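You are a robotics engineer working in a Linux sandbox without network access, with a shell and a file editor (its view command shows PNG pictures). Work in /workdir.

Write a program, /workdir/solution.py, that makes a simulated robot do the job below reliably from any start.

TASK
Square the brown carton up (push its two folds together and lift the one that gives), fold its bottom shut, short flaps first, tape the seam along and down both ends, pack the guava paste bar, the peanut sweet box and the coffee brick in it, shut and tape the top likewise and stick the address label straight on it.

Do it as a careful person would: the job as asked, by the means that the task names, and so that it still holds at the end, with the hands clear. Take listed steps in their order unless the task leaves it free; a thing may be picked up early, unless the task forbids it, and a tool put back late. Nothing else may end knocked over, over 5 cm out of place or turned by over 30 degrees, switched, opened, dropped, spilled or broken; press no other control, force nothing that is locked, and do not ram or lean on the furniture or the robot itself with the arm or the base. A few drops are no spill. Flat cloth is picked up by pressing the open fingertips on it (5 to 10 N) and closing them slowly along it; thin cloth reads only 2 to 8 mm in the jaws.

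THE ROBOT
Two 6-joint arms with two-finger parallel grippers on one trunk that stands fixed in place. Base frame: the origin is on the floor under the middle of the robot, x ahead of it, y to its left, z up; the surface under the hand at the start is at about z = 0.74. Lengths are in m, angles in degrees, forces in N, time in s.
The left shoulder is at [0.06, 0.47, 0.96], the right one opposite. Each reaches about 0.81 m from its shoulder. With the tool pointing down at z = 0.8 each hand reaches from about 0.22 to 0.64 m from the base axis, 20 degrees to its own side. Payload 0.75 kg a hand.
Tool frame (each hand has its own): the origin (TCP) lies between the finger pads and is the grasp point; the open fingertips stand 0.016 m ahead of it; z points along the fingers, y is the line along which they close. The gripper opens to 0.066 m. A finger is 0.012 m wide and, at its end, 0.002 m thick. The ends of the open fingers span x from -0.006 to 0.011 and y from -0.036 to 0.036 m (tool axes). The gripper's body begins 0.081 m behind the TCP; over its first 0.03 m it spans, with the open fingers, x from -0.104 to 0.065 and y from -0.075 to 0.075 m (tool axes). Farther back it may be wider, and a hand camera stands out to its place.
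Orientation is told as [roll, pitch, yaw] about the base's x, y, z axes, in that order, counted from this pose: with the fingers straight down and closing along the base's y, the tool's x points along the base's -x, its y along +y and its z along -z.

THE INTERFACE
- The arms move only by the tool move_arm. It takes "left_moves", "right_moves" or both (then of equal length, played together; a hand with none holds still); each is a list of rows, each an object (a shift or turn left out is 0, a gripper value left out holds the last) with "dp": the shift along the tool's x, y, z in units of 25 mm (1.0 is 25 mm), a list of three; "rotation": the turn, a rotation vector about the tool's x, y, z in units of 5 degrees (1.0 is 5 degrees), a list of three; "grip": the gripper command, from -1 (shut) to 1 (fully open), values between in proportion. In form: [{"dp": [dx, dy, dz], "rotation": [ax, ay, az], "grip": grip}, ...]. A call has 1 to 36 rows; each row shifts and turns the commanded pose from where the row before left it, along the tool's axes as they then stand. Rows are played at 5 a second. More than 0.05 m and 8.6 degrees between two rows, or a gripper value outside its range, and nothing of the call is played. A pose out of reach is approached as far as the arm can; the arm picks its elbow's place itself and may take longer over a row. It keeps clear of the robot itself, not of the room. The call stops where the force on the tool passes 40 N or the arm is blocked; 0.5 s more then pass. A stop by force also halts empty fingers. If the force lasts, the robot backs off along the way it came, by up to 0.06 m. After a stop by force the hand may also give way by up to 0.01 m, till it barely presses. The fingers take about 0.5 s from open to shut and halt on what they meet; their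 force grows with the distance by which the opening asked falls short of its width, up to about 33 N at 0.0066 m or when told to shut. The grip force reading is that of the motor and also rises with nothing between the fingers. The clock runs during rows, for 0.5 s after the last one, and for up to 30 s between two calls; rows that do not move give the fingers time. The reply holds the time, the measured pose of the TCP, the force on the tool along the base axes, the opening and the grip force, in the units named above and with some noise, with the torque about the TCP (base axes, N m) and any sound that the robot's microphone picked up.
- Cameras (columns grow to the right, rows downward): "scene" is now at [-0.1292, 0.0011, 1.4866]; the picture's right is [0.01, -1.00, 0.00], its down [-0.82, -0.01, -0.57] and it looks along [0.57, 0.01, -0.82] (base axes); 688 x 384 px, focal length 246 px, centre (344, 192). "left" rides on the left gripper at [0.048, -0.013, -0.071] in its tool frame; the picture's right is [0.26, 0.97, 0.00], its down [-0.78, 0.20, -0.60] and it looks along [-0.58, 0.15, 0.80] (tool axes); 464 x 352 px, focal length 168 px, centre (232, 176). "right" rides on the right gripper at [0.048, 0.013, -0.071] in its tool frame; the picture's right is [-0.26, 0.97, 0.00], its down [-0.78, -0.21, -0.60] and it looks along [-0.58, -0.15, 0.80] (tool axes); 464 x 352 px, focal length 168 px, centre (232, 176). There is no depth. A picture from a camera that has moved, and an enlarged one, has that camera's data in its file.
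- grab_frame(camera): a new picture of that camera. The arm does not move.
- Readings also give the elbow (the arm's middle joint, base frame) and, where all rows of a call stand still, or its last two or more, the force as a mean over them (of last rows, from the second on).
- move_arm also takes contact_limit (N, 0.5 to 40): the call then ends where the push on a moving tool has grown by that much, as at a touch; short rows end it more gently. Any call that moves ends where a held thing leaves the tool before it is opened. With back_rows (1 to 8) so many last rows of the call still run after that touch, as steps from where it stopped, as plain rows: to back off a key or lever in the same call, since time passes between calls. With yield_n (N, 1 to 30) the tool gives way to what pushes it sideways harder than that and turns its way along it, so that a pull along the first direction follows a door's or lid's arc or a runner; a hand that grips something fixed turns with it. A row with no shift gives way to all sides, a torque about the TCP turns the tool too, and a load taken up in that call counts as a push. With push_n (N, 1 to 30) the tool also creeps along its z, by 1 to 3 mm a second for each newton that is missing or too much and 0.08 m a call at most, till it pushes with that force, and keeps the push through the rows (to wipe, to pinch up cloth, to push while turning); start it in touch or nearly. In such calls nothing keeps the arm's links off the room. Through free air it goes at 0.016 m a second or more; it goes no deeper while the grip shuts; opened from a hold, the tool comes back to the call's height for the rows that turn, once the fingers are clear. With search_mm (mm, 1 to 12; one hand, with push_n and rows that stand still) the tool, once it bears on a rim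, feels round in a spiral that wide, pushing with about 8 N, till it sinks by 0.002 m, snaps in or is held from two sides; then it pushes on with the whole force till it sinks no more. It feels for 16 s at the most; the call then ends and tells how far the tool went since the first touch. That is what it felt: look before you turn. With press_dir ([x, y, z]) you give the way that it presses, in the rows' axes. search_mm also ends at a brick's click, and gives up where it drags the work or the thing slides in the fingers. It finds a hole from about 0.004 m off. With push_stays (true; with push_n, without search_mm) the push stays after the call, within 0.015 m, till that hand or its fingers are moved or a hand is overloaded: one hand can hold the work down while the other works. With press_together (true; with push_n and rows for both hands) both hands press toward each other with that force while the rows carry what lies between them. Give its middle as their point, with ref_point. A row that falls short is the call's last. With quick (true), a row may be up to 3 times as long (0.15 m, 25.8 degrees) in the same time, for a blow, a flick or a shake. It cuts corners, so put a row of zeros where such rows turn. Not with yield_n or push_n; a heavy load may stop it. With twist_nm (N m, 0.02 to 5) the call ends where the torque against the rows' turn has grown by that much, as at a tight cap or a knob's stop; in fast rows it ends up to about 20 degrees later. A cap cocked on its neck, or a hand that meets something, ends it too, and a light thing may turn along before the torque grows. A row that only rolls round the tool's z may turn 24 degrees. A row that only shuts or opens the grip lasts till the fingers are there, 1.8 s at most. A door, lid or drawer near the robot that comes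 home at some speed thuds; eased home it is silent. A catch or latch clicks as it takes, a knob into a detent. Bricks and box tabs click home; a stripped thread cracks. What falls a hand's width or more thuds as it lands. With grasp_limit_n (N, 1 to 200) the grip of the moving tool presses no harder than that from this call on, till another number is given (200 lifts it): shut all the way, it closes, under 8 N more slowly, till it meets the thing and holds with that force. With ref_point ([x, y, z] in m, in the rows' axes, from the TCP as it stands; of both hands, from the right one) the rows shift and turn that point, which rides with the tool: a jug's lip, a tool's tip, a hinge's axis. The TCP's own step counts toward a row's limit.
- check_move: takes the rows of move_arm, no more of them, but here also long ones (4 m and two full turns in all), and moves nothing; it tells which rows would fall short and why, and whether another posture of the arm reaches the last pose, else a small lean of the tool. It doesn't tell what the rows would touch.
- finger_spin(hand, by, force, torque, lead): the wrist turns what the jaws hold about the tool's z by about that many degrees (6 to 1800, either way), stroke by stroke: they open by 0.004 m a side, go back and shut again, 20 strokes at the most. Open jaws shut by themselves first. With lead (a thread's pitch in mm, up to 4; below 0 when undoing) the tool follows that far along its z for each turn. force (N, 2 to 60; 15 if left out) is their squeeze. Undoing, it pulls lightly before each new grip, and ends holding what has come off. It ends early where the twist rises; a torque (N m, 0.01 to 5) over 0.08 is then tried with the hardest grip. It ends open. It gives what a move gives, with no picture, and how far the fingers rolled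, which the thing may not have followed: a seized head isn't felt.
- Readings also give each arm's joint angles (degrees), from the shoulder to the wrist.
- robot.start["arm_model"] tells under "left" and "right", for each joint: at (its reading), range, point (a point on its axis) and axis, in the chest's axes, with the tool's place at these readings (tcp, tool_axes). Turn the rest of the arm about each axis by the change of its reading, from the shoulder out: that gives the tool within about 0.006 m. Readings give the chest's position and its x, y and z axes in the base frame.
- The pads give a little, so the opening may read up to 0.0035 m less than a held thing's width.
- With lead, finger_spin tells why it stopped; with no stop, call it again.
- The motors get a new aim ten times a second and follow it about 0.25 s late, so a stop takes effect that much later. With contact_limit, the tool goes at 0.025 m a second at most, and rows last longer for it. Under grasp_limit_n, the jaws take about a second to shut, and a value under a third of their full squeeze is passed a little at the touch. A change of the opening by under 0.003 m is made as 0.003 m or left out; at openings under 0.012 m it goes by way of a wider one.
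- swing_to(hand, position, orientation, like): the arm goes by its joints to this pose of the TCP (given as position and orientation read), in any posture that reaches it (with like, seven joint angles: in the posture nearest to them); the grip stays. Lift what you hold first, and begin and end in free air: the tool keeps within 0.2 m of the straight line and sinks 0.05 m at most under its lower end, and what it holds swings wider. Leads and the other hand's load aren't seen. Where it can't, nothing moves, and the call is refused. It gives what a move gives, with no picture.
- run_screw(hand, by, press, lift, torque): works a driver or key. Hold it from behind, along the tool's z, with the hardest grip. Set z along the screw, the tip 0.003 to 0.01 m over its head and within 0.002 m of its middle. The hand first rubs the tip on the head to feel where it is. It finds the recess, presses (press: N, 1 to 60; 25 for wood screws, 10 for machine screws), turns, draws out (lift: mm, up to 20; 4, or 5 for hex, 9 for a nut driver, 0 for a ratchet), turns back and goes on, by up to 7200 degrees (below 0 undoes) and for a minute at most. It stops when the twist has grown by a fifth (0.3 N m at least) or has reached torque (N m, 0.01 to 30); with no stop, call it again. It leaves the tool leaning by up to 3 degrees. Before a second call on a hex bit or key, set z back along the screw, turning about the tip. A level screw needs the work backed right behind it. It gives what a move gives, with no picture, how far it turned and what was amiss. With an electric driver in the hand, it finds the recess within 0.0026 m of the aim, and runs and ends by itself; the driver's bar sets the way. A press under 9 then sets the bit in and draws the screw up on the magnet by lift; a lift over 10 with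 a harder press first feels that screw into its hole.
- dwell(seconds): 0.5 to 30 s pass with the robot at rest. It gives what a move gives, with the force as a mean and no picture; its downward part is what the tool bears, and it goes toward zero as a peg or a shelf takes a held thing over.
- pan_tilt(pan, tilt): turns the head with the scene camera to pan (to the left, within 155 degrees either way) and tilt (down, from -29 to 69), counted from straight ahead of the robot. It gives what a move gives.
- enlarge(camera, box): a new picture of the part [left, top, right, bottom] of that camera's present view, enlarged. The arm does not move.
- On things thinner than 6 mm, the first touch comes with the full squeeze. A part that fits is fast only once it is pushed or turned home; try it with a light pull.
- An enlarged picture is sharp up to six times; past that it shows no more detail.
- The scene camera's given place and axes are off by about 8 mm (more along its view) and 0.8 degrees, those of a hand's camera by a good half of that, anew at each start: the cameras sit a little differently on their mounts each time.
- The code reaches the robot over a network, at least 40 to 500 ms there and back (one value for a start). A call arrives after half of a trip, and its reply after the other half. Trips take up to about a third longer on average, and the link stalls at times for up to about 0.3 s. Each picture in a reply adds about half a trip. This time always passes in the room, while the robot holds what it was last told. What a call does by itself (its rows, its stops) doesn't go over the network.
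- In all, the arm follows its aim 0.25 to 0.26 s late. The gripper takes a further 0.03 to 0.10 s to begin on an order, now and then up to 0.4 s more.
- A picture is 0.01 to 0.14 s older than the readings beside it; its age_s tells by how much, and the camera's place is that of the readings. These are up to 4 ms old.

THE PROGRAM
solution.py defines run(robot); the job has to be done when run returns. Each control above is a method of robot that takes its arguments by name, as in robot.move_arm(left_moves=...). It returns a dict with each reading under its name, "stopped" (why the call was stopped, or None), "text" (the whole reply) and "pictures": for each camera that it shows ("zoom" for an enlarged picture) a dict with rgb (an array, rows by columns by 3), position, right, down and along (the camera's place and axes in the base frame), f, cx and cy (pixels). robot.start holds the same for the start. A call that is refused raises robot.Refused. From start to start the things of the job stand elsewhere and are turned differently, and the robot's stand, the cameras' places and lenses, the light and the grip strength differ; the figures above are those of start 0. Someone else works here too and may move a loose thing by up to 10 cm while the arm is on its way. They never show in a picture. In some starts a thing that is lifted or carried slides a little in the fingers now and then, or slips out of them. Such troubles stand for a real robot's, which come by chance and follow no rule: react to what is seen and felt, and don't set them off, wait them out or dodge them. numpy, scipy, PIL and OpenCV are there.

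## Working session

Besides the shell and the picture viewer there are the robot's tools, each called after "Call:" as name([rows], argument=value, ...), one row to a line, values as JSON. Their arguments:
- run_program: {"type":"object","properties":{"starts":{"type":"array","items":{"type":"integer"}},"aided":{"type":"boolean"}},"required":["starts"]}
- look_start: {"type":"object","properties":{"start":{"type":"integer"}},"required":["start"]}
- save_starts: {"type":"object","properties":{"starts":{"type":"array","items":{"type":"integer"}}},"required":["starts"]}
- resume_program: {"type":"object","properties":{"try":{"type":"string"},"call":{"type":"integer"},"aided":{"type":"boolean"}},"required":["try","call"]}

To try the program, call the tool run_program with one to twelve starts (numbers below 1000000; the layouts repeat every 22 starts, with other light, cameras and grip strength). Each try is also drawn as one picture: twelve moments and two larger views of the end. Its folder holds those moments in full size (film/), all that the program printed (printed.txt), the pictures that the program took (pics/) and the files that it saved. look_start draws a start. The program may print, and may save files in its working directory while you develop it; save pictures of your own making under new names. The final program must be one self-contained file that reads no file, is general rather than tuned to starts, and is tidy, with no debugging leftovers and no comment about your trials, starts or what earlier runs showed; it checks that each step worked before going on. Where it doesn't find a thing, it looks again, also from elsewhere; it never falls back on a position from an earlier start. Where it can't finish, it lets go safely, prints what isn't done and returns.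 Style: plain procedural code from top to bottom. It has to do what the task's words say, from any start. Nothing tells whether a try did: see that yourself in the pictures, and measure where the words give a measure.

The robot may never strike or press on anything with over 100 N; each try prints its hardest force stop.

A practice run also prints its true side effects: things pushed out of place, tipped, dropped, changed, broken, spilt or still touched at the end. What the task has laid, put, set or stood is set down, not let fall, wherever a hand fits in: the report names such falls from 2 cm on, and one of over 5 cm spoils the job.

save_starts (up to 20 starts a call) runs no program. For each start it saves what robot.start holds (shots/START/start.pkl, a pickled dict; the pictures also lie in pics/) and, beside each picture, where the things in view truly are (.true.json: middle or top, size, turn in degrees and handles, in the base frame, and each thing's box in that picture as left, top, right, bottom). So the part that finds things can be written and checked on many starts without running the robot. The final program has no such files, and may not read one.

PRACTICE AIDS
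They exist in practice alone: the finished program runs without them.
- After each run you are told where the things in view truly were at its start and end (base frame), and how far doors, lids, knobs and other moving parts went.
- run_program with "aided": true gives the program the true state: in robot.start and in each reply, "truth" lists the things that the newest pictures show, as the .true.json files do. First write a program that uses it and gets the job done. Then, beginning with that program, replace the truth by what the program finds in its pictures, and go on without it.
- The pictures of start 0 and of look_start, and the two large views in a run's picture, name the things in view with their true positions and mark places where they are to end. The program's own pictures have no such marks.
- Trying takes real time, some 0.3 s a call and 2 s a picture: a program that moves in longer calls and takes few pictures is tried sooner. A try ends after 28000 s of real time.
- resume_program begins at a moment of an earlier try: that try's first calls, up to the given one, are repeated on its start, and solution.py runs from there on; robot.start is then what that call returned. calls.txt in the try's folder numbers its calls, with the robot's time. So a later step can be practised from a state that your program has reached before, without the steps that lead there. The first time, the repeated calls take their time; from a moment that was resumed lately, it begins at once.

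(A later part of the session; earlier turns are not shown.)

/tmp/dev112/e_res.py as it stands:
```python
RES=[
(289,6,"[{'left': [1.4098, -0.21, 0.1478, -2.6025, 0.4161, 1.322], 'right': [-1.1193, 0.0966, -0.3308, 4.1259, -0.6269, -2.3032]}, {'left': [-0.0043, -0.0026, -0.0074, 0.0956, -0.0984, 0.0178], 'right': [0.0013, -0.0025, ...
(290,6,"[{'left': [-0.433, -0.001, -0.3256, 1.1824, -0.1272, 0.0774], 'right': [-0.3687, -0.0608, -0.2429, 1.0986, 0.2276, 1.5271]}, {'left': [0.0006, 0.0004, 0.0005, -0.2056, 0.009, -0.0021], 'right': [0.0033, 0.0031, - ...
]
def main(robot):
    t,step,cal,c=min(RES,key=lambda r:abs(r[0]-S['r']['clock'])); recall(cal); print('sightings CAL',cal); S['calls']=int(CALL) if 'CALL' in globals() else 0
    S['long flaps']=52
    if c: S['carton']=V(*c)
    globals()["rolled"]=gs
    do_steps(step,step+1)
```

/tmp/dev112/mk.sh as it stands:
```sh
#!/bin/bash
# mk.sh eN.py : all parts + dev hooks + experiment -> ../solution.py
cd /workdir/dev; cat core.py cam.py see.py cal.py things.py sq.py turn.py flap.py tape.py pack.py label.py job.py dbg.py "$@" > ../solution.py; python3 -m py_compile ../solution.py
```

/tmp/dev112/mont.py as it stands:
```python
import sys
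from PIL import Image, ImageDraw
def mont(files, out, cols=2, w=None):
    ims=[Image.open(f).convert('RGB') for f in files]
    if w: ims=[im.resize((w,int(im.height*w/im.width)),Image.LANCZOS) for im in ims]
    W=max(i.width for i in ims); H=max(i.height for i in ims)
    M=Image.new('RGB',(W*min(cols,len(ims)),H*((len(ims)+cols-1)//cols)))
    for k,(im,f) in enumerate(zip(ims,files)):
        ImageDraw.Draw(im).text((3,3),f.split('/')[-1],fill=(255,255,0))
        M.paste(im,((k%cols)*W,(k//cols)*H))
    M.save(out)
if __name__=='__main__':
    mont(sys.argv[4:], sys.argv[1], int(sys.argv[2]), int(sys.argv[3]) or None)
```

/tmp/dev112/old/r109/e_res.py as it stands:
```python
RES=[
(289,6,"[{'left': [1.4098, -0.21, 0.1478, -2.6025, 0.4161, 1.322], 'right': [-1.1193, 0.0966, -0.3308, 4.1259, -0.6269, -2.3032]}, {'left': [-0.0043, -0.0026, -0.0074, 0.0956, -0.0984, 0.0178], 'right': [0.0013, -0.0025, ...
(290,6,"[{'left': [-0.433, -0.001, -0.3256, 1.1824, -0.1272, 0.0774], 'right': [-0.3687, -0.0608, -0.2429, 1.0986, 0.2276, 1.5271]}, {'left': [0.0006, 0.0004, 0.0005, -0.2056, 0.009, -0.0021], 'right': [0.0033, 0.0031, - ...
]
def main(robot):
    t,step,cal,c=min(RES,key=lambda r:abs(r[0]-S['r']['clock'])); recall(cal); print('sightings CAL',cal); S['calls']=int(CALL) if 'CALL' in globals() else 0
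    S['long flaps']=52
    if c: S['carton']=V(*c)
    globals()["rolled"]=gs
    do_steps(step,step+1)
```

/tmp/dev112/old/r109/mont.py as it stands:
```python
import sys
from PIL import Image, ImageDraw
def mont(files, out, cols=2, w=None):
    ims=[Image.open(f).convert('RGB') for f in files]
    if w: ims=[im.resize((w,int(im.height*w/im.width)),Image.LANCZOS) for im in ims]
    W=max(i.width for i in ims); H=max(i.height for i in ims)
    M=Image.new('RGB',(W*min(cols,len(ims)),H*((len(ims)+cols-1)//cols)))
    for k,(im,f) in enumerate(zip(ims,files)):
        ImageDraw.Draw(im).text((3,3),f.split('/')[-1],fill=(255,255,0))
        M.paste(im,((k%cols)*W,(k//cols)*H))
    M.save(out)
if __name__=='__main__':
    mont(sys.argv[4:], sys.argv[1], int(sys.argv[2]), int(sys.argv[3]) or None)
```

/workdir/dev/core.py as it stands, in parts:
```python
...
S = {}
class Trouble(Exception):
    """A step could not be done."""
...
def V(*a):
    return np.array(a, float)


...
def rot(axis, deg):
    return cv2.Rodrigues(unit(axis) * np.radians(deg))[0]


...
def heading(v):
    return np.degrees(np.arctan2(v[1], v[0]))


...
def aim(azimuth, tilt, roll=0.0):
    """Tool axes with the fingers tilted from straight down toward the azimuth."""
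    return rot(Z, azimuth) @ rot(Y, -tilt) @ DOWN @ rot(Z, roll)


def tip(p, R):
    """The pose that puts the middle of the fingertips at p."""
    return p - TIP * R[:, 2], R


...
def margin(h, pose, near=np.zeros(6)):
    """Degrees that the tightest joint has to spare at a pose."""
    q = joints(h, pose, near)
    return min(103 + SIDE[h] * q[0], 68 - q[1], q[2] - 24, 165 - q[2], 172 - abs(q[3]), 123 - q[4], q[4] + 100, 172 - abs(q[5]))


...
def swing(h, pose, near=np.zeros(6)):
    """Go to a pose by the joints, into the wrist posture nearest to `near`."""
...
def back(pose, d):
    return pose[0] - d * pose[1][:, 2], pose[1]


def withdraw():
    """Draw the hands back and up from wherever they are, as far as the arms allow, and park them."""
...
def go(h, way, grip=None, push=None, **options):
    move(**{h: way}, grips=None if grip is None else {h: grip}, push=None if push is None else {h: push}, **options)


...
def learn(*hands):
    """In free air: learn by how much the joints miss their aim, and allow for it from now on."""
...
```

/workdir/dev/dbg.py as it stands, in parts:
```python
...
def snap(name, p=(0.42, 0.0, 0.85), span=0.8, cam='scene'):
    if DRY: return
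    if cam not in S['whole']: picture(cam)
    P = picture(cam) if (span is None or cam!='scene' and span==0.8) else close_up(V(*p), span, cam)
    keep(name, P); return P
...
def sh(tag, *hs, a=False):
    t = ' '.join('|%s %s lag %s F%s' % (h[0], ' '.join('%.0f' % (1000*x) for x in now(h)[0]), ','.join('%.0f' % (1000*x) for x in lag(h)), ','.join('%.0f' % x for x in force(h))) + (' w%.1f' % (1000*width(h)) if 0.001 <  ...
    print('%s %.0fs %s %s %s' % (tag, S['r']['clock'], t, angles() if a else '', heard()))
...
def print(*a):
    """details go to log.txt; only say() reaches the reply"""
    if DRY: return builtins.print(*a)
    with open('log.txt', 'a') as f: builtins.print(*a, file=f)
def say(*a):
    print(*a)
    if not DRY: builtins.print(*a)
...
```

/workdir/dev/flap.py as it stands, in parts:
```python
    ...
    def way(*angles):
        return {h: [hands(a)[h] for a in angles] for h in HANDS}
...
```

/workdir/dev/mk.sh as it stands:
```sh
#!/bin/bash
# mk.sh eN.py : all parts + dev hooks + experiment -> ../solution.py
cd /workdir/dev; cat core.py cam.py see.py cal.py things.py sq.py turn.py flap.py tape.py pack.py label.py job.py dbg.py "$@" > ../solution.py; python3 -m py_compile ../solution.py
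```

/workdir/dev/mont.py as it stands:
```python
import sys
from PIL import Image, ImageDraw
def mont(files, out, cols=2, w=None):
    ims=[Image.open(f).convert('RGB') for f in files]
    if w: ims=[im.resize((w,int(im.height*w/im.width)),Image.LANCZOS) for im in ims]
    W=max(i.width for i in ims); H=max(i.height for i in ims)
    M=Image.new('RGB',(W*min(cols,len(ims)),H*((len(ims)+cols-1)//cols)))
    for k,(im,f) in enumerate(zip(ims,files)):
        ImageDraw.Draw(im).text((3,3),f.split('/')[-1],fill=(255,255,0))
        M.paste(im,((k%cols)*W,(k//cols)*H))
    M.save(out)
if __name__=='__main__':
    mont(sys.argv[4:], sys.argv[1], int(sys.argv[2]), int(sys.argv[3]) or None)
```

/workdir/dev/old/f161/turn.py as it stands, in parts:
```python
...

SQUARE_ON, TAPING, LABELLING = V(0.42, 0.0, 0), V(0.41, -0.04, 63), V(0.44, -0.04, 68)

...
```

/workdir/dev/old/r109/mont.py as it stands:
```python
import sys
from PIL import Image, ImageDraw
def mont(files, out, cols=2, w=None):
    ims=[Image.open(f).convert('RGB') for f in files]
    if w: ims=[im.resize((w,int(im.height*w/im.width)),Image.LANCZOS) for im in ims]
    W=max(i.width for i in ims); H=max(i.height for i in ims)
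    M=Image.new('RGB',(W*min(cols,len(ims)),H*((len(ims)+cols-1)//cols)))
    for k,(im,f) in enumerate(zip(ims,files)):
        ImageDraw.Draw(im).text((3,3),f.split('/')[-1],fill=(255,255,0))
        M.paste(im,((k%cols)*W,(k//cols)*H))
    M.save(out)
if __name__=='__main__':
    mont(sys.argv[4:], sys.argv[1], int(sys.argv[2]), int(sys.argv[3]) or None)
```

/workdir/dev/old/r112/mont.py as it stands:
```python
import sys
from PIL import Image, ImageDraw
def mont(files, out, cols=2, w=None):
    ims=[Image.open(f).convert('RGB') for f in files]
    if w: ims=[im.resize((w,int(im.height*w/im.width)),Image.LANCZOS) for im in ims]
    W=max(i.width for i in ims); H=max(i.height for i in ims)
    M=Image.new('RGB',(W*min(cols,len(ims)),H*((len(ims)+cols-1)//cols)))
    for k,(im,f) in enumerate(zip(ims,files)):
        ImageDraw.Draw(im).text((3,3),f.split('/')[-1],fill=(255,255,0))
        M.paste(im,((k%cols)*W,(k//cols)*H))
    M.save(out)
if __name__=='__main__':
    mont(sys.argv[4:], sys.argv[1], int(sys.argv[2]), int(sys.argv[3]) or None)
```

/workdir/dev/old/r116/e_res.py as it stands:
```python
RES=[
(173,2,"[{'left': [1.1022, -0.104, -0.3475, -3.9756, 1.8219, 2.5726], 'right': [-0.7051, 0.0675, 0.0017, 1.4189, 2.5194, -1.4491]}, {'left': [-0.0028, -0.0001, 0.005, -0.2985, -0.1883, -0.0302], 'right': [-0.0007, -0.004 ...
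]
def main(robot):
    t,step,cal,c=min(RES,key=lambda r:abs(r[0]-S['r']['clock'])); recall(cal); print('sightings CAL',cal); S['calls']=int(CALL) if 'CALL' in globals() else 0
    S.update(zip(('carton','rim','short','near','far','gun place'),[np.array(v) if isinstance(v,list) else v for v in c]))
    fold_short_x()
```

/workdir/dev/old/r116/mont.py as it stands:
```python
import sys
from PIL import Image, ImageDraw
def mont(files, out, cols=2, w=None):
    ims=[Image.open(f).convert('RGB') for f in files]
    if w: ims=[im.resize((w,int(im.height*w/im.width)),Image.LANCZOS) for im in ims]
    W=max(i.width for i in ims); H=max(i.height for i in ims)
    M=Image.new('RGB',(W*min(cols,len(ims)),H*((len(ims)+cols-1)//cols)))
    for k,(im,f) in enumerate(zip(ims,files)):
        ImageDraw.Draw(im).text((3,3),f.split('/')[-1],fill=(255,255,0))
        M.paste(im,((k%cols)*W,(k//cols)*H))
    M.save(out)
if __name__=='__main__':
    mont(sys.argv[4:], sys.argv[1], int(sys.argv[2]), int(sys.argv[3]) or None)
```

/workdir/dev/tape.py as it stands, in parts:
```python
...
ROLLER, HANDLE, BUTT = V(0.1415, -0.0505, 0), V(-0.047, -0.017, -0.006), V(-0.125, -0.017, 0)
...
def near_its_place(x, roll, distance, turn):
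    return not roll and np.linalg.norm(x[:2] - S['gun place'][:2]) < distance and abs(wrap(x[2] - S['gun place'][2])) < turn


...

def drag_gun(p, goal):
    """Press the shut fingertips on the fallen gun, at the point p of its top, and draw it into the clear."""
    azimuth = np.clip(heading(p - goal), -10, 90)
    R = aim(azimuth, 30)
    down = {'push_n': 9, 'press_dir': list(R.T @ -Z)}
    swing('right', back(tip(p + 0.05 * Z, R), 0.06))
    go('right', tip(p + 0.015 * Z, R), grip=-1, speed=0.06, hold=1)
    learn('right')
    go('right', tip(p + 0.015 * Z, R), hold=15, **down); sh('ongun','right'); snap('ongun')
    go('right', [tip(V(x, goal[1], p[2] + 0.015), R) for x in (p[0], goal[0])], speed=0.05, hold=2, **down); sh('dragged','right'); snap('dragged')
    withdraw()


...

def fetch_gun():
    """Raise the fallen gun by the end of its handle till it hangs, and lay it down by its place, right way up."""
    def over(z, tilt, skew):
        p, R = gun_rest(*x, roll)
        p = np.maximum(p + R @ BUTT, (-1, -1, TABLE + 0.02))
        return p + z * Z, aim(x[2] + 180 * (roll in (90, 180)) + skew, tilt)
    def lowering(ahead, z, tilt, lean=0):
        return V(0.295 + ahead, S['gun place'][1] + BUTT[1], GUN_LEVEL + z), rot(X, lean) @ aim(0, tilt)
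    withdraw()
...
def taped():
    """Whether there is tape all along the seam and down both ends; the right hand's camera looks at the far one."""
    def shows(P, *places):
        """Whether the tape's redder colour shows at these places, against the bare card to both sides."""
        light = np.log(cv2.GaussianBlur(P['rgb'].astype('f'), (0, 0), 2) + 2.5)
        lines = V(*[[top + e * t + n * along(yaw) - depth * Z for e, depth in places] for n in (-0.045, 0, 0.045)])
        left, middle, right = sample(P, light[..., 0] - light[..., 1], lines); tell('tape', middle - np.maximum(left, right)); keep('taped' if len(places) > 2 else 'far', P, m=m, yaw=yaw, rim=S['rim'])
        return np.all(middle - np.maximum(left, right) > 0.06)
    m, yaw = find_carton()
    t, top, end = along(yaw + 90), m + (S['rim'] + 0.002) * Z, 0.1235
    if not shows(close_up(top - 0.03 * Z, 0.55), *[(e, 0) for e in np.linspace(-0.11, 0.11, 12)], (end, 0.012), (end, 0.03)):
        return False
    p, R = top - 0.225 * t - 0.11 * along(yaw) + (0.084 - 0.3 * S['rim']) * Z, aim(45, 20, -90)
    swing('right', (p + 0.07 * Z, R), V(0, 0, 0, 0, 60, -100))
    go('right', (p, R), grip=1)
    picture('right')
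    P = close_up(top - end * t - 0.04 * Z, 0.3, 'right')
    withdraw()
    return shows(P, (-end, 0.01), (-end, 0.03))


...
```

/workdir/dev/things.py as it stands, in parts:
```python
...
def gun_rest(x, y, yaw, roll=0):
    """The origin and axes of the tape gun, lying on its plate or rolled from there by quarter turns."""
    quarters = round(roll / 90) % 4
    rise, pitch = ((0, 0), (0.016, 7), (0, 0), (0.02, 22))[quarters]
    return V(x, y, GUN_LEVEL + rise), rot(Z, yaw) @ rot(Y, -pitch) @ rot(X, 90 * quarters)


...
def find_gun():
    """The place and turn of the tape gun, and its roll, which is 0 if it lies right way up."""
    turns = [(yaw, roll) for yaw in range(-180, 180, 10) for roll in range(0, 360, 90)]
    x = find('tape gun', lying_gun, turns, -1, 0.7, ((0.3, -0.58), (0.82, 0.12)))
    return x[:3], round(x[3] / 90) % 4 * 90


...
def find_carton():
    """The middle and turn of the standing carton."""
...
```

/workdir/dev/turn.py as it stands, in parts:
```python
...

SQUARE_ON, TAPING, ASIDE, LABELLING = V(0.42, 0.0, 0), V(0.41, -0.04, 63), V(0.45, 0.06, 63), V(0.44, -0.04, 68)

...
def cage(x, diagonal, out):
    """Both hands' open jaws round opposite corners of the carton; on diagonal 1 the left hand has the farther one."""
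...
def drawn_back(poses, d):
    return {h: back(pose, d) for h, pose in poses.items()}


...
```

```bash
cd /workdir/runs; grep -h "moved while" */log.txt 2>/dev/null | sed -E 's/.*\| //; s/:[0-9]+//g' | sort | uniq -c | sort -rn | head -20; cd ../dev; cat res.sh; sed -n 268,292p ../runs/169_start8/log.txt | cut -c1-120; cat all.py
```

```text
     15 pack pick stays
     11 tape fetch_gun stays
      5 tape carry carton_stays stays
      4 pack pick draw_near stays
      3 lay_label peel_label stays
      2 fold_long stays
      2 fold_long start_long carry stays
      2 fold_long carry stays
      2 ABORT step 6 Trouble('something was moved while the hand was on its way') pack pick stays
      2 ABORT step 5 Trouble('something was moved while the hand was on its way') tape fetch_gun stays
      1 pack pick stays stays
      1 erect square find_flat slide_flat stays
      1 ABORT step None Trouble('something was moved while the hand was on its way') start_long carry carton_stays stays
      1 ABORT step None Trouble('something was moved while the hand was on its way') fetch_gun stays
      1 ABORT step 8 Trouble('something was moved while the hand was on its way') pack pick stays
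      1 ABORT step 8 Trouble('something was moved while the hand was on its way') pack pick draw_near stays
      1 ABORT step 7 Trouble('something was moved while the hand was on its way') pack pick stays
      1 ABORT step 3 Trouble('something was moved while the hand was on its way') fold_long start_long carry stays
      1 ABORT step 13 Trouble('something was moved while the hand was on its way') lay_label peel_label stays
      1 ABORT step 12 Trouble('something was moved while the hand was on its way') tape carry carton_stays stays
#!/bin/bash
# res.sh 'python body' run:start:step ... : build a solution that resumes at the beginning of those steps
cd /workdir/dev; body="$1"; shift
python3 - "$body" "$@" > e_res.py <<'P'
import sys,re
print('RES=[')
for a in sys.argv[2:]:
    run,start,step=a.split(':'); log=open(f'../runs/{run}_start{start}/log.txt').read()
    cal=re.findall(r'CAL (.*)',log)[-1]; m=re.findall(r'STEP %s #(\d+) (\d+)s[^\[\n]*(\[.*\])?'%step,log)[0]
    print('(%s,%s,%r,%s),'%(m[1],step,cal,m[2])); print(f'{run}_start{start} call {m[0]} ({m[1]} s)',file=sys.stderr)
print(''']
def main(robot):
    t,step,cal,c=min(RES,key=lambda r:abs(r[0]-S['r']['clock'])); recall(cal); print('sightings CAL',cal); S['calls']=int(CALL) if 'CALL' in globals() else 0
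    S.update(zip(('carton','rim','short','near','far','gun place'),[np.array(v) if isinstance(v,list) else v for v in c]))''')
print('    '+sys.argv[1].replace('\n','\n    '))
P
./mk.sh $EXTRA e_res.py
   roll -126,-53,9 at -124,0,-50 F -13,11,-2 w21.9 
   roll -126,-53,9 at -114,4,-49 F -16,14,-0 w22.6 HEARD rip
   roll -126,-31,9 at -111,5,-26 F 3,-12,-10 w23.1 HEARD rip
   roll -126,-8,9 at -111,4,-8 F 3,-13,-11 w23.1 HEARD rip
   roll -130,20,9 at -127,7,18 F 10,-15,-12 w21.7 
   roll -95,24,0 at -95,6,24 F 6,-9,-9 w21.7 
   roll -92,12,0 at -90,8,16 F 3,-6,0 w21.7 HEARD rip
   roll -74,12,0 at -74,10,14 F -7,9,13 w21.7 HEARD rip
   roll -56,12,0 at -54,9,13 F -7,9,12 w21.7 
   roll -56,12,0 at -54,10,13 F -7,9,13 w21.7 
   roll -56,12,0 at -54,10,13 F -7,10,14 w21.7 
   roll -38,12,0 at -37,10,13 F -7,9,13 w21.7 
   roll -38,12,0 at -37,10,13 F -6,8,12 w21.7 
   roll -38,12,0 at -37,10,13 F -7,9,13 w21.7 
   roll -20,12,0 at -22,9,13 F -6,8,14 w21.7 
   roll -20,12,0 at -22,9,13 F -6,8,12 w21.7 
   roll -20,12,0 at -22,9,13 F -5,7,15 w21.7 
   roll 0,12,0 at 0,10,14 F -5,9,13 w21.9 
   roll 0,12,0 at 0,10,14 F -5,8,14 w21.9 
   roll 0,12,0 at 0,10,14 F -5,8,15 w21.9 
   roll 20,12,0 at 21,10,15 F -5,8,14 w21.9 
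   roll 20,12,0 at 21,10,15 F -5,7,12 w21.9 
   roll 20,12,0 at 21,10,15 F -5,7,15 w21.9 
   roll 40,12,0 at 42,10,14 F -3,3,9 w21.9 HEARD snap
   roll 40,12,0 at 42,10,14 F -4,5,14 w21.9 
def main(robot):
    do_steps(0)
```

```bash
cd /workdir/dev; grep -n "STEP 5" ../runs/169_start8/log.txt | cut -c1-150; ./res.sh "globals()['rolled']=gs
do_steps(5,5)" 169:8:5
```

```text
67:STEP 5 #163 251s taping the bottom [[0.3989694215723367, -0.032874277677608726, 61.41505035459008], 0.187, 80, 52, 52]169_start8 call 163 (251 s)
```

Call:
resume_program(try="169_start8", call=163, aided=true)

```text
start 8: the program ran to its end; ended at 404 s after 127 calls; force stops 0; side effects: none; picture: runs/170_start8/film.png
truly, at the start (base frame, m): guava paste bar middle [0.333, 0.36, 0.759], turned 71.0 degrees; brown carton inside top [0.431, 0.159, 0.828], turned -94.0 degrees; peanut sweet box middle [0.588, 0.356, 0.759], turned 13.0 degrees; coffee brick middle [0.45, 0.427, 0.761], turned -115.0 degrees; address label middle [0.508, -0.48, 0.815], turned -55.0 degrees; brown carton back bottom flap middle [0.369, -0.007, 0.752], turned to 0.0 degrees (shut 90.0, open 0.0); brown carton back wall middle [0.462, -0.014, 0.752], turned to 178.0 degrees (shut 90.0, open 0.0); brown carton left bottom flap middle [0.388, 0.197, 0.749], turned to 0.0 degrees (shut 90.0, open 0.0); brown carton back top flap middle [0.556, -0.021, 0.752], turned to 0.0 degrees (shut 90.0, open 0.0); brown carton left wall middle [0.478, 0.19, 0.749], turned to 2.0 degrees (shut 90.0, open 0.0); brown carton front bottom flap middle [0.382, 0.162, 0.742], turned to 0.0 degrees (shut 90.0, open 0.0); red tape gun middle [0.503, -0.261, 0.769], turned 1.0 degrees; brown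 carton left top flap middle [0.567, 0.184, 0.749], turned to 0.0 degrees (shut 90.0, open 0.0)
truly, at the end (base frame, m): brown carton middle [0.35, -0.106, 0.876], turned -29.0 degrees; guava paste bar middle [0.333, 0.36, 0.759], turned 71.0 degrees; brown carton inside top [0.392, -0.03, 0.921], turned -29.0 degrees; peanut sweet box middle [0.588, 0.356, 0.759], turned 13.0 degrees; coffee brick middle [0.45, 0.427, 0.761], turned -115.0 degrees; address label middle [0.508, -0.48, 0.815], turned -55.0 degrees; label feeder middle [0.529, -0.466, 0.777], turned -55.0 degrees; red tape gun middle [0.511, -0.263, 0.769], turned 0.0 degrees
truly, parts that move: brown carton back bottom flap turns from 90 (shut) to 0 (open) degrees: 0 at the start, 0 to 90.3 on the way, 90.3 at the end; brown carton back wall turns from 90 (shut) to 0 (open) degrees: 178 at the start, 45 to 178 on the way, 88.8 at the end; brown carton left bottom flap turns from 90 (shut) to 0 (open) degrees: 0 at the start, 0 to 144 on the way, 90.6 at the end; brown carton back top flap turns from 90 (shut) to 0 (open) degrees: 0 at the start, -1.4 to 1.1 on the way, 0.6 at the end; brown carton left wall turns from 90 (shut) to 0 (open) degrees: 2 at the start, 2 to 135 on the way, 91.2 at the end; brown carton front bottom flap turns from 90 (shut) to 0 (open) degrees: 0 at the start, -0.7 to 90.3 on the way, 90.2 at the end; brown carton left top flap turns from 90 (shut) to 0 (open) degrees: 0 at the start, 0 to 0 on the way, 0 at the end; brown carton right bottom flap turns from 90 (shut) to 0 (open) degrees: 88.4 at the start, 88.4 to 90.7 on the way, 90.4 at the end
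ALL DONE 404s
```

```bash
cd /workdir/dev; grep -E "roll|seam|tape " ../runs/170_start8/log.txt | cut -c1-170; cat k80.py | head -30
```

```text
   seam [-0.001 -0.   ] 0.3980656
   roll -180,-62,3 fk -175,-190,-67 true -180,-185,-70 psi3 axis 0,-2 twist -0,1,1 F -0,-0,-2 w21.7 box 1,-3,-1 
   roll -126,-53,9 fk -124,6,-45 true -132,9,-48 psi10 axis -0,-2 twist -0,1,2 F -12,15,-2 w21.9 box 1,-3,-1 HEARD rip
   roll -126,-31,9 fk -122,5,-32 true -134,8,-35 psi11 axis -0,-2 twist -0,0,3 F -5,-2,-9 w22.1 box 1,-3,-1 HEARD rip
   roll -126,-8,9 fk -120,4,-4 true -132,8,-6 psi11 axis -0,-2 twist -0,0,3 F 0,-13,-11 w22.1 box 1,-3,-1 HEARD rip
   roll -130,20,9 fk -129,9,18 true -136,11,15 psi11 axis -1,-1 twist -0,0,2 F 7,-14,-11 w21.7 box 1,-3,-1 
   roll -95,24,0 fk -97,9,24 true -102,12,20 psi2 axis -0,-2 twist 0,1,2 F 8,-14,-13 w21.7 box 1,-3,-1 
   roll -92,12,0 fk -90,12,16 true -92,12,12 psi1 axis -1,-2 twist 0,-0,1 F -6,11,12 w21.7 box 1,-3,-1 HEARD rip
   roll -74,12,0 fk -72,12,15 true -74,8,12 psi1 axis -1,-1 twist 0,-1,1 F -6,10,12 w21.7 box 1,-3,-1 HEARD rip
   roll -56,12,0 fk -55,12,14 true -58,5,11 psi1 axis -1,-0 twist -0,-2,1 F -5,9,10 w21.7 box 1,-3,-1 HEARD rip
   roll -38,12,0 fk -39,12,14 true -41,5,11 psi1 axis -1,-0 twist -0,-2,1 F -5,10,12 w21.7 box 1,-3,-1 
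   roll -38,12,0 fk -39,12,14 true -42,6,11 psi1 axis -1,-0 twist -0,-2,1 F -5,9,12 w21.7 box 2,-3,-1 
   roll -38,12,0 fk -39,13,14 true -41,5,11 psi1 axis -1,-0 twist -0,-3,1 F -5,8,14 w21.7 box 1,-3,-1 
   roll -20,12,0 fk -20,13,14 true -24,6,11 psi1 axis -1,-0 twist -0,-2,1 F -5,9,12 w21.7 box 1,-3,-1 HEARD rip
   roll 0,12,0 fk 2,14,14 true -1,5,12 psi1 axis -0,0 twist 0,-3,1 F -4,9,12 w21.7 box 1,-3,-1 HEARD rip
   roll 20,12,0 fk 22,14,14 true 18,5,11 psi1 axis -1,0 twist 0,-3,1 F -3,9,13 w21.7 box 1,-3,-1 HEARD rip
   roll 40,12,0 fk 43,15,14 true 42,6,12 psi-0 axis -0,-0 twist -0,-3,0 F -3,8,11 w21.7 box 1,-3,-1 HEARD rip
   roll 60,12,0 fk 63,14,14 true 60,6,11 psi0 axis -0,-0 twist -0,-2,1 F -2,9,11 w21.7 box 1,-3,-1 
   roll 60,12,0 fk 63,14,14 true 59,4,11 psi1 axis -0,0 twist 0,-3,1 F -3,9,12 w21.7 box 1,-3,-1 
   roll 60,12,0 fk 63,15,14 true 59,3,11 psi1 axis -0,0 twist 0,-3,1 F -3,6,13 w21.7 box 2,-2,-1 
   roll 78,12,0 fk 80,16,14 true 76,5,11 psi1 axis -0,-0 twist -0,-3,1 F -2,7,12 w21.7 box 2,-2,-1 HEARD rip
   roll 78,12,0 fk 80,15,14 true 78,4,11 psi0 axis -0,-0 twist -0,-3,1 F -2,9,12 w21.7 box 2,-2,-1 
   roll 78,12,0 fk 80,16,14 true 77,3,11 psi0 axis -0,0 twist 0,-3,1 F -3,8,13 w21.7 box 2,-2,-1 
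   roll 96,12,0 fk 97,16,14 true 95,4,11 psi0 axis -0,-0 twist -0,-3,1 F -2,4,10 w21.7 box 2,-2,-1 HEARD rip
   roll 114,12,0 fk 116,16,14 true 112,3,11 psi0 axis 0,0 twist 0,-3,1 F -2,7,10 w21.7 box 2,-2,-1 HEARD rip
   roll 114,36,0 fk 123,11,20 true 123,-1,19 psi-2 axis -0,2 twist 0,-3,-0 F 0,-12,-12 w21.7 box 2,-2,-1 
   roll 157,-10,56 fk 159,11,-18 true 157,-2,-19 psi55 axis 3,-0 twist -0,-3,0 F 6,7,-1 w21.7 box 2,-2,-1 
   roll 152,-20,56 fk 147,13,-27 true 143,-1,-26 psi57 axis 3,1 twist -0,-3,1 F 9,10,-4 w21.7 box 2,-2,-1 
   roll 130,-20,56 fk 142,13,-32 true 140,-1,-32 psi56 axis 1,1 twist -0,-4,0 F 16,13,-4 w21.9 box 2,-2,-1 HEARD rip
   roll 130,-51,56 fk 139,15,-54 true 140,-2,-58 psi55 axis 2,1 twist -0,-5,-1 F 8,-0,-0 w22.1 box 2,-2,-1 HEARD rip
   roll 128,-50,46 fk 128,14,-52 true 140,-0,-62 psi43 axis 1,1 twist 0,-4,-5 F 15,12,-3 w23.2 box 2,-2,-1 
   roll 128,-50,38 fk 129,14,-50 true 141,0,-59 psi36 axis -0,2 twist -0,-4,-5 F 14,10,-2 w23.2 box 2,-2,-1 HEARD snap
   roll 128,-50,32 fk 131,17,-47 true 144,2,-54 psi30 axis -1,1 twist -0,-4,-5 F 10,3,-2 w23.2 box 2,-2,-1 
   roll 130,35,55 fk 125,6,23 true 135,-6,11 psi50 axis 3,1 twist -0,-4,-5 F 2,2,-10 w23.2 box 2,-3,-1 
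   tape [0.26  0.24  0.232 0.239 0.244 0.244 0.249 0.242 0.236 0.239 0.239 0.24  0.343 0.335]
   tape [0.165 0.187]
import re,glob,sys
for f in sorted(sum([glob.glob(f'../runs/{r}_start*/log.txt') for r in sys.argv[1:]],[])):
    log=open(f).read()
    for blk in re.split(r'\n(?=held )',log)[1:]:
        blk=blk.split('\nSTEP')[0]; g=re.search(r'gun \[(.*?)\]',blk); top='T' if int(re.search(r'\|l \S+ \S+ (\d+)',blk)[1])<900 else 'B'
        def at(key,k=-1):
            m=re.findall(r'roll '+key+r' at (\S+)',blk); return m[k] if m else '-'
        def n(key): return ''.join('r' if 'rip' in l else '.' for l in re.findall(r'roll '+key+' .*',blk))
        t=re.search(r'tape \[(.*?)\]',blk); t=t and ''.join('#' if float(x)>0.1 else '_' for x in t[1].split())
        print(f.split('/')[2].replace('_start',':'),top,g and ','.join('%.0f'%float(x) for x in g[1].split()),'| far',at('-126,-53,3'),at('-126,-12,3'),'| top',at('-105,22,0'),at('-100,12,0'),'| near',at('146,-26,56'),at('130,-28,56'),n('130,-28,56'),at('130,-50,56'),n('130,-50,56'),at('128,-50,32'),t)
```

```bash
cd /workdir/dev; grep -h "fetch\|TROUBLE\|drop" ../runs/169_start11/printed.txt ../runs/169_start12/printed.txt ../runs/169_start8/printed.txt | cut -c1-130 | head -50; python3 mont.py /tmp/m.png 3 560 $(for s in 11 12 8; do ls ../runs/169_start$s/*_dropped.png | head -1;  ls ../runs/169_start$s/*_ongun.png | head -1; ls ../runs/169_start$s/*_dragged.png | head -1; done)
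```

```text
drop at 0.65 call 209
dropped, call 213
TROUBLE #213 342s dropped | tape:1473 dropping:1879
fetch [  0.6109  -0.1777 -90.1964] 180
fetch [  0.4849  -0.2579 -62.0574] 180
fetch [  0.4915  -0.2534 -72.7701] 180
TROUBLE #291 425s a move was cut short (stopped in row 4 (right hand): the force on the tool passed its limit at 40 N (the reading
fetch [  0.4913  -0.2534 -72.7693] 180
TROUBLE #304 438s a move was cut short (stopped in row 4 (right hand): the force on the tool passed its limit at 40 N (the reading
fetch [  0.4916  -0.2534 -72.7298] 180
TROUBLE #317 450s a move was cut short (stopped in row 4 (right hand): the force on the tool passed its limit at 40 N (the reading
fetch [  0.4915  -0.2528 -72.7153] 180
fetch [  0.4915  -0.2528 -72.7917] 180
TROUBLE #350 488s a move was cut short (stopped in row 4 (right hand): the force on the tool passed its limit at 40 N (the reading
fetch [  0.4914  -0.2528 -72.7654] 180
ABORT step 5 Trouble('a move was cut short (stopped in row 4 (right hand): the force on the tool passed its limit at 40 N (the rea
drop at 0.57 call 210
dropped, call 214
TROUBLE #214 330s dropped | tape:1473 dropping:1879
fetch [  0.5504  -0.1231 170.4362] 90
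fetch [   0.5021   -0.1906 -118.399 ] 0
fetch [   0.5061   -0.1912 -124.6961] 0
TROUBLE #281 398s a move was cut short (stopped in row 3 (right hand): the force on the tool passed its limit at 40 N (the reading
fetch [   0.5062   -0.1911 -124.3617] 0
fetch [   0.506    -0.1911 -124.6393] 0
TROUBLE #339 482s a move was cut short (right hand out of reach, approached as far as the arm can) | tape:1467 carry:1008
fetch [ 0.4309 -0.2607 -0.5856] 0
TROUBLE #378 541s a move was cut short (right hand out of reach, approached as far as the arm can) | tape:1467 carry:1008
fetch [ 0.4252 -0.2622 -0.363 ] 0
TROUBLE #418 601s a move was cut short (right hand out of reach, approached as far as the arm can) | tape:1467 carry:1008
fetch [ 0.4244 -0.2623 -0.813 ] 0
drop at 0.42 call 175
dropped, call 179
TROUBLE #179 271s dropped | tape:1473 dropping:1879
fetch [ 0.5149 -0.0462 62.4929] 180
fetch [ 0.5147 -0.0469 62.1675] 180
fetch [ 0.5147 -0.0467 62.3521] 180
fetch [ 0.5151 -0.0464 62.068 ] 180
TROUBLE #282 380s the tape gun cannot be got at | tape:1466 fetch_gun:1314 clear_gun:1301
fetch [ 0.5156 -0.0463 62.2745] 180
fetch [ 0.5157 -0.0466 62.223 ] 180
fetch [ 0.4722 -0.2893 59.0335] 180
TROUBLE #469 643s the tape is not all along the seam and down both ends | tape:1479
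TROUBLE #589 824s the tape is not all along the seam and down both ends | tape:1479
```

View /tmp/m.png

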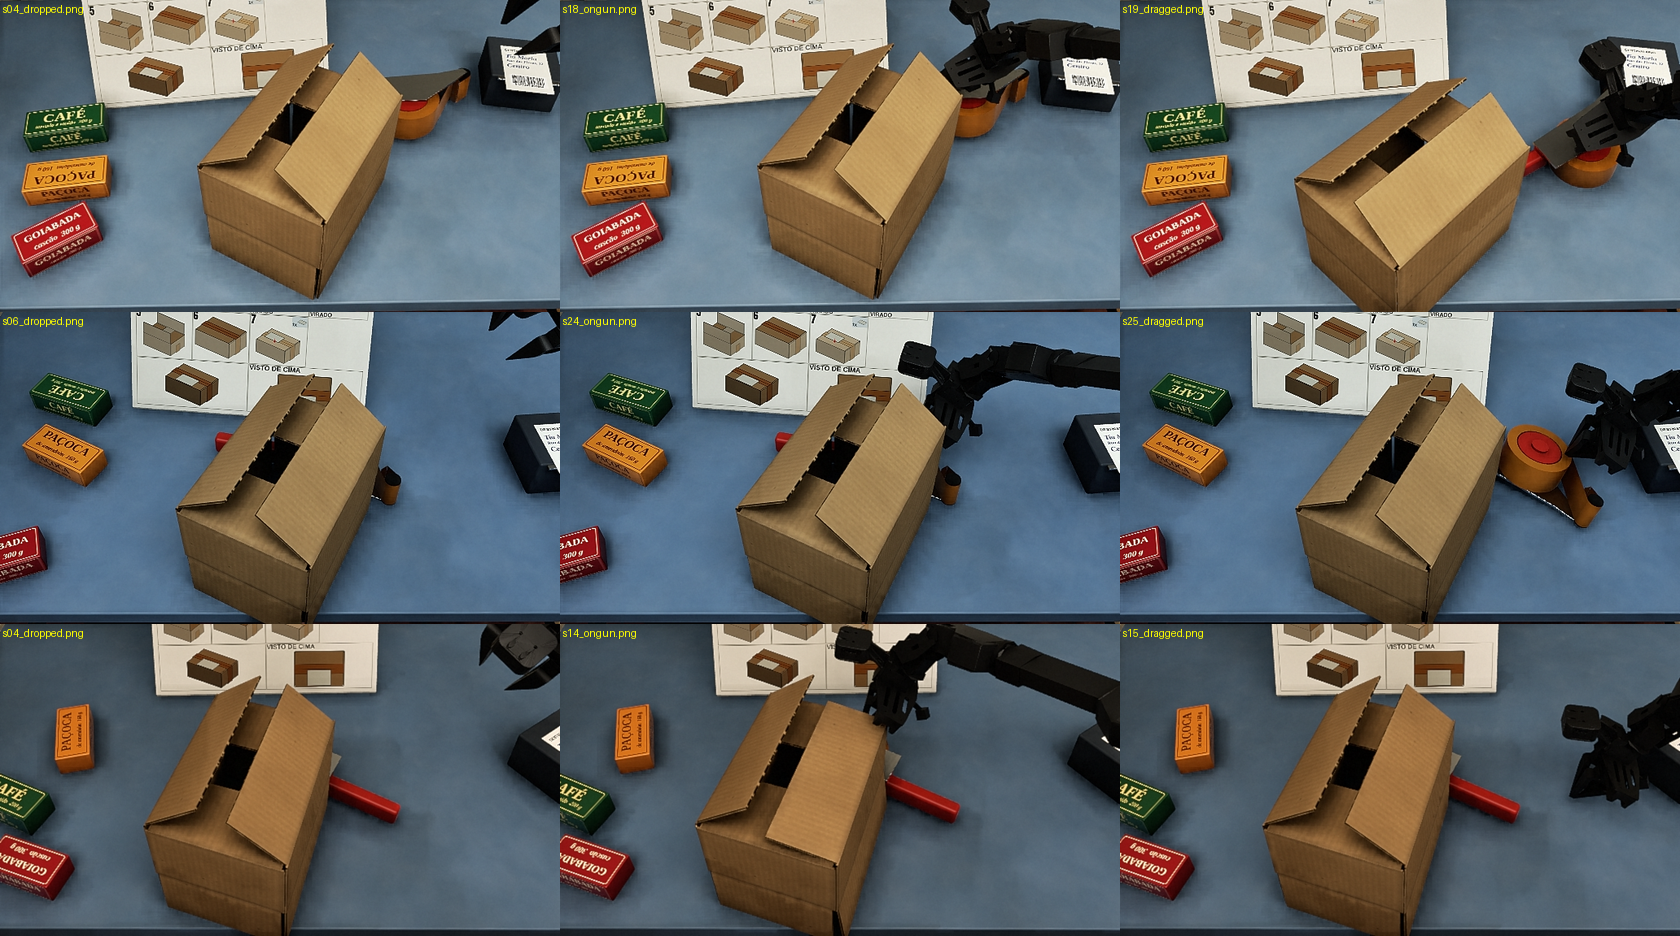

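```bash
cd /workdir/runs; grep -B3 -E "TROUBLE.*moved while.*(carry|fold_long|carton_stays|flip)" */log.txt 2>/dev/null | grep -E "seen stays|TROUBLE" | cut -c1-150 | tail -30; cd ../dev; cat > k101.py <<'E'
exec(open('core.py').read()+open('turn.py').read())
def spare(start,diagonal,ds=(0,0.1)):
    return min(margin(h, pose) for d in ds for h, pose in drawn_back(cage(start, diagonal, 0.01), d).items())
for yaw in (0,30,63,75):
    print('yaw',yaw)
    for x in (0.55,0.5,0.46,0.42,0.38,0.34,0.3):
        print(x,' '.join('%4.0f/%-4.0f'%(spare(V(x,y,yaw),1),spare(V(x,y,yaw),-1)) for y in (0.12,0.08,0.04,0,-0.04,-0.08,-0.12,-0.15)))
E
python3 k101.py
```

```text
101_start3/log.txt:TROUBLE #138 245s something was moved while the hand was on its way | fold_long:976 carry:867 stays:676
110_start3/log.txt:TROUBLE #122 213s something was moved while the hand was on its way | fold_long:1019 stays:687
110_start8/log.txt:TROUBLE #157 216s something was moved while the hand was on its way | fold_long:1019 stays:687
112_start6/log.txt:TROUBLE #178 240s something was moved while the hand was on its way | fold_long:1019 start_long:977 carry:899 stays:690
112_start6/log.txt:TROUBLE #199 260s something was moved while the hand was on its way | fold_long:1019 start_long:977 carry:899 stays:690
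113_start7/log.txt:TROUBLE #148 253s something was moved while the hand was on its way | fold_long:1024 carry:903 stays:694
148_start1012/log.txt-   seen stays brown5 scene [357 -25  20] moved [-1 12  0] vis 0.96 col 0.89 spilt 0.59
148_start1012/log.txt:TROUBLE #14 796s something was moved while the hand was on its way | tape:1343 carry:974 carton_stays:733 stays:728
148_start1012/log.txt-   seen stays brown5 scene [356 -25  20] moved [-2 12  0] vis 0.96 col 0.89 spilt 0.58
148_start1012/log.txt:TROUBLE #35 821s something was moved while the hand was on its way | tape:1343 carry:974 carton_stays:733 stays:728
148_start1012/log.txt-   seen stays brown5 scene [356 -25  20] moved [-2 13  0] vis 0.96 col 0.89 spilt 0.58
148_start1012/log.txt:TROUBLE #56 847s something was moved while the hand was on its way | tape:1343 carry:974 carton_stays:733 stays:728
148_start1012/log.txt-   seen stays brown5 scene [357 -25  20] moved [-1 12  0] vis 0.96 col 0.89 spilt 0.59
148_start1012/log.txt:TROUBLE #77 872s something was moved while the hand was on its way | tape:1343 carry:974 carton_stays:733 stays:728
148_start1012/log.txt-   seen stays brown5 scene [357 -25  20] moved [-1 12  0] vis 0.96 col 0.89 spilt 0.59
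148_start1012/log.txt:TROUBLE #98 897s something was moved while the hand was on its way | tape:1343 carry:974 carton_stays:733 stays:728
yaw 0
0.55  -10/-10   -10/-10   -10/-10   -10/-10   -10/-10   -10/-10   -10/-10   -10/-10 
0.5   -8/-10    -8/-10   -10/-10   -10/-10   -10/-10   -10/-8    -10/-8    -10/-8  
0.46    6/-10     6/-10     4/-8      0/0      -8/4     -10/6     -10/6     -10/6   
0.42   18/-3     17/5      16/10     13/13     10/16      5/17     -3/18    -10/18  
0.38   25/6      24/9      22/12     17/17     12/22      9/24      6/25      4/26  
0.34   30/0      26/3      19/7      12/12      7/19      3/26      0/30     -1/31  
0.3   27/-5     23/-2     16/3       9/9       3/16     -2/23     -5/27     -6/26  
yaw 30
0.55   13/-10    18/-10    19/-10    17/-10    14/-10    11/-10     6/-10     1/-10 
0.5   22/-10    26/-10    26/-10    24/-10    22/-10    19/-10    16/-10    13/-10 
0.46   27/-10    31/-10    31/-10    30/-10    28/-10    25/-10    22/-10    19/-10 
0.42   32/-10    35/-10    36/-10    34/-10    32/-10    30/-10    27/-10    24/-10 
0.38   27/-10    29/-10    31/-10    34/-10    35/-10    34/-10    31/-8     28/-8  
0.34   22/-10    23/-10    26/-10    30/-10    27/-8     26/-8     25/-8     25/-8  
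0.3   16/-10    18/-10    25/-8     23/-8     20/3      18/5      18/5      16/6   
yaw 63
0.55   -8/-10    -8/-10    -8/-10    -8/-10    -8/-10    -8/-11    -8/-12    -8/-13 
0.5   -8/-10    -8/-10    -3/-10     5/-10     9/-10    12/-10    14/-12    15/-13 
0.46   -5/-10     6/-10    11/-10    15/-10    18/-10    20/-10    22/-11    23/-13 
0.42   10/-10    11/-10    14/-10    17/-10    22/-10    27/-10    28/-11    29/-12 
0.38    3/-10     4/-10     6/-10    11/-10    16/-10    22/-10    29/-10    34/-12 
0.34   -4/-10    -3/-10    -0/-10     5/-10    11/-10    17/-10    25/-10    30/-11 
0.3  -11/-10   -10/-10    -6/-10     0/-10     7/-10    14/-10    22/-10    28/-10 
yaw 75
0.55   -8/-10    -8/-10    -8/-11    -8/-12    -8/-13    -8/-14    -8/-16    -8/-16 
0.5   -8/-10    -8/-10    -8/-10    -8/-11    -8/-12    -8/-14    -8/-15    -8/-16 
0.46   -8/-10    -8/-10    -8/-10    -8/-10     2/-12     9/-13    10/-14    11/-16 
0.42   -8/-10     0/-10     7/-10    13/-10    16/-11    19/-12    21/-14    22/-15 
0.38   -7/-10    -4/-10     2/-10     8/-10    15/-10    22/-12    27/-13    28/-14 
0.34  -13/-10    -9/-10    -2/-10     5/-10    12/-10    20/-11    23/-13    22/-14 
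0.3  -17/-10   -11/-10    -4/-10     3/-10    11/-10    15/-10    15/-12    15/-13 
```

```bash
cd /workdir/dev; cat > /tmp/ed.py <<'E'
import sys; sys.path.insert(0,'/workdir/dev')
import re
s=open('tape.py').read()
a=s.index('def drag_gun'); b=s.index('def fetch_gun')
s=s[:a]+'''def drag_gun(p, azimuth, *way):
    """Press the shut fingertips on the fallen gun, at the point p of its top, and draw it along the way."""
    R = aim(azimuth, 35)
    down = {'push_n': 9, 'press_dir': list(R.T @ -Z)}
    swing('right', back(tip(p + 0.05 * Z, R), 0.06))
    go('right', tip(p + 0.015 * Z, R), grip=-1, speed=0.06, hold=1)
    learn('right')
    go('right', tip(p + 0.015 * Z, R), hold=15, **down); sh('ongun','right'); snap('ongun')
    go('right', [tip(V(x, y, p[2] + 0.015), R) for x, y in way], speed=0.05, hold=2, **down); sh('dragged','right'); snap('dragged')
    withdraw()


def clear_gun():
    """Bring the fallen gun near its place, with room round its handle. Returns how it then lies."""
    def room(point):
        return np.linalg.norm(np.maximum(np.abs((point - m) @ rot(Z, yaw))[:2] - (0.0885, 0.1235), 0))
    goal = V(0.48, S['gun place'][1], 0)
    for _ in range(4):
        (m, yaw), (x, roll) = find_carton(), find_gun()
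        p, R = gun_rest(*x, roll)
        body, handle = p + R @ V(0.025, 0, 0) + (0.055 if roll % 180 else 0.028) * Z, p + R @ V(-0.1, -0.017, 0) + 0.012 * Z
        astray = np.linalg.norm((p - goal)[:2] * (1, 1.5)) > 0.11; say('fetch', x, roll, round(room(body), 3), round(room(handle), 3), round(room(p + R @ BUTT), 3))
        if near_its_place(x, roll, 0.08, 40) or not astray and room(p + R @ BUTT) > 0.1:
            return x, roll
        if astray and room(body) > min(room(handle), 0.06):
            drag_gun(body, np.clip(heading(body - goal), -10, 90), (body[0], goal[1]), goal[:2])
        else:
            corner = (handle[0], goal[1] + 0.02) if astray else (goal[0] - 0.07, goal[1] + 0.05)
            drag_gun(handle, np.clip(heading(m - handle) % 360, 60, 100), corner, (goal[0] - 0.14, goal[1] - 0.02))
    raise Trouble('the tape gun cannot be got at')


'''+s[b:]
s=s.replace("np.linspace(-0.11, 0.11, 12)","np.linspace(-0.097, 0.11, 12)")
open('tape.py','w').write(s)
s=open('turn.py').read()
s=s.replace("SQUARE_ON, TAPING, ASIDE, LABELLING = V(0.42, 0.0, 0), V(0.41, -0.04, 63), V(0.45, 0.06, 63), V(0.44, -0.04, 68)","SQUARE_ON, TAPING, LABELLING = V(0.42, 0.0, 0), V(0.41, -0.04, 63), V(0.44, -0.04, 68)")
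open('turn.py','w').write(s)
E
mkdir -p old/r169; cp core.py cam.py see.py cal.py things.py sq.py turn.py flap.py tape.py pack.py label.py job.py old/r169/; python3 /tmp/ed.py; grep -n ASIDE *.py | grep -v "^[kxe][0-9_]"; cat > k102.py <<'E'
exec(open('core.py').read())
for p in ((0.47,-0.14),(0.55,-0.1),(0.6,-0.1),(0.6,-0.2),(0.41,-0.21),(0.34,-0.28),(0.34,-0.24),(0.34,-0.32),(0.65,-0.15)):
    print(p,[ '%d:%.0f/%.0f'%(a,margin('right',tip(V(*p,0.79),aim(a,35))),margin('right',back(tip(V(*p,0.83),aim(a,35)),0.06))) for a in (30,60,80,100,120)])
E
python3 k102.py; cat x14.py | head -5
```

```text
(0.47, -0.14) ['30:38/52', '60:37/52', '80:33/46', '100:27/38', '120:20/27']
(0.55, -0.1) ['30:25/40', '60:24/38', '80:19/31', '100:10/19', '120:-8/-8']
(0.6, -0.1) ['30:18/33', '60:15/29', '80:8/20', '100:-8/-8', '120:-8/-8']
(0.6, -0.2) ['30:27/42', '60:23/36', '80:17/28', '100:6/13', '120:-8/-8']
(0.41, -0.21) ['30:36/32', '60:39/36', '80:44/45', '100:39/51', '120:33/42']
(0.34, -0.28) ['30:15/13', '60:19/18', '80:26/27', '100:35/38', '120:35/43']
(0.34, -0.24) ['30:21/18', '60:23/21', '80:29/29', '100:38/40', '120:39/48']
(0.34, -0.32) ['30:11/9', '60:17/17', '80:25/27', '100:34/38', '120:31/39']
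(0.65, -0.15) ['30:15/30', '60:10/24', '80:-4/10', '100:-8/-8', '120:-8/-8']
def main(robot):
    """let the gun go on purpose, on its way to the carton or back"""
    import random
    rnd = random.Random(int(1e4 * robot.start['left_position'][0]))
    do_steps(0, 4)
```

```bash
cd /workdir/dev; ./mk.sh x14.py; python3 -c "import ast;ast.parse(open('../solution.py').read())"
```

```text
(no output)
```

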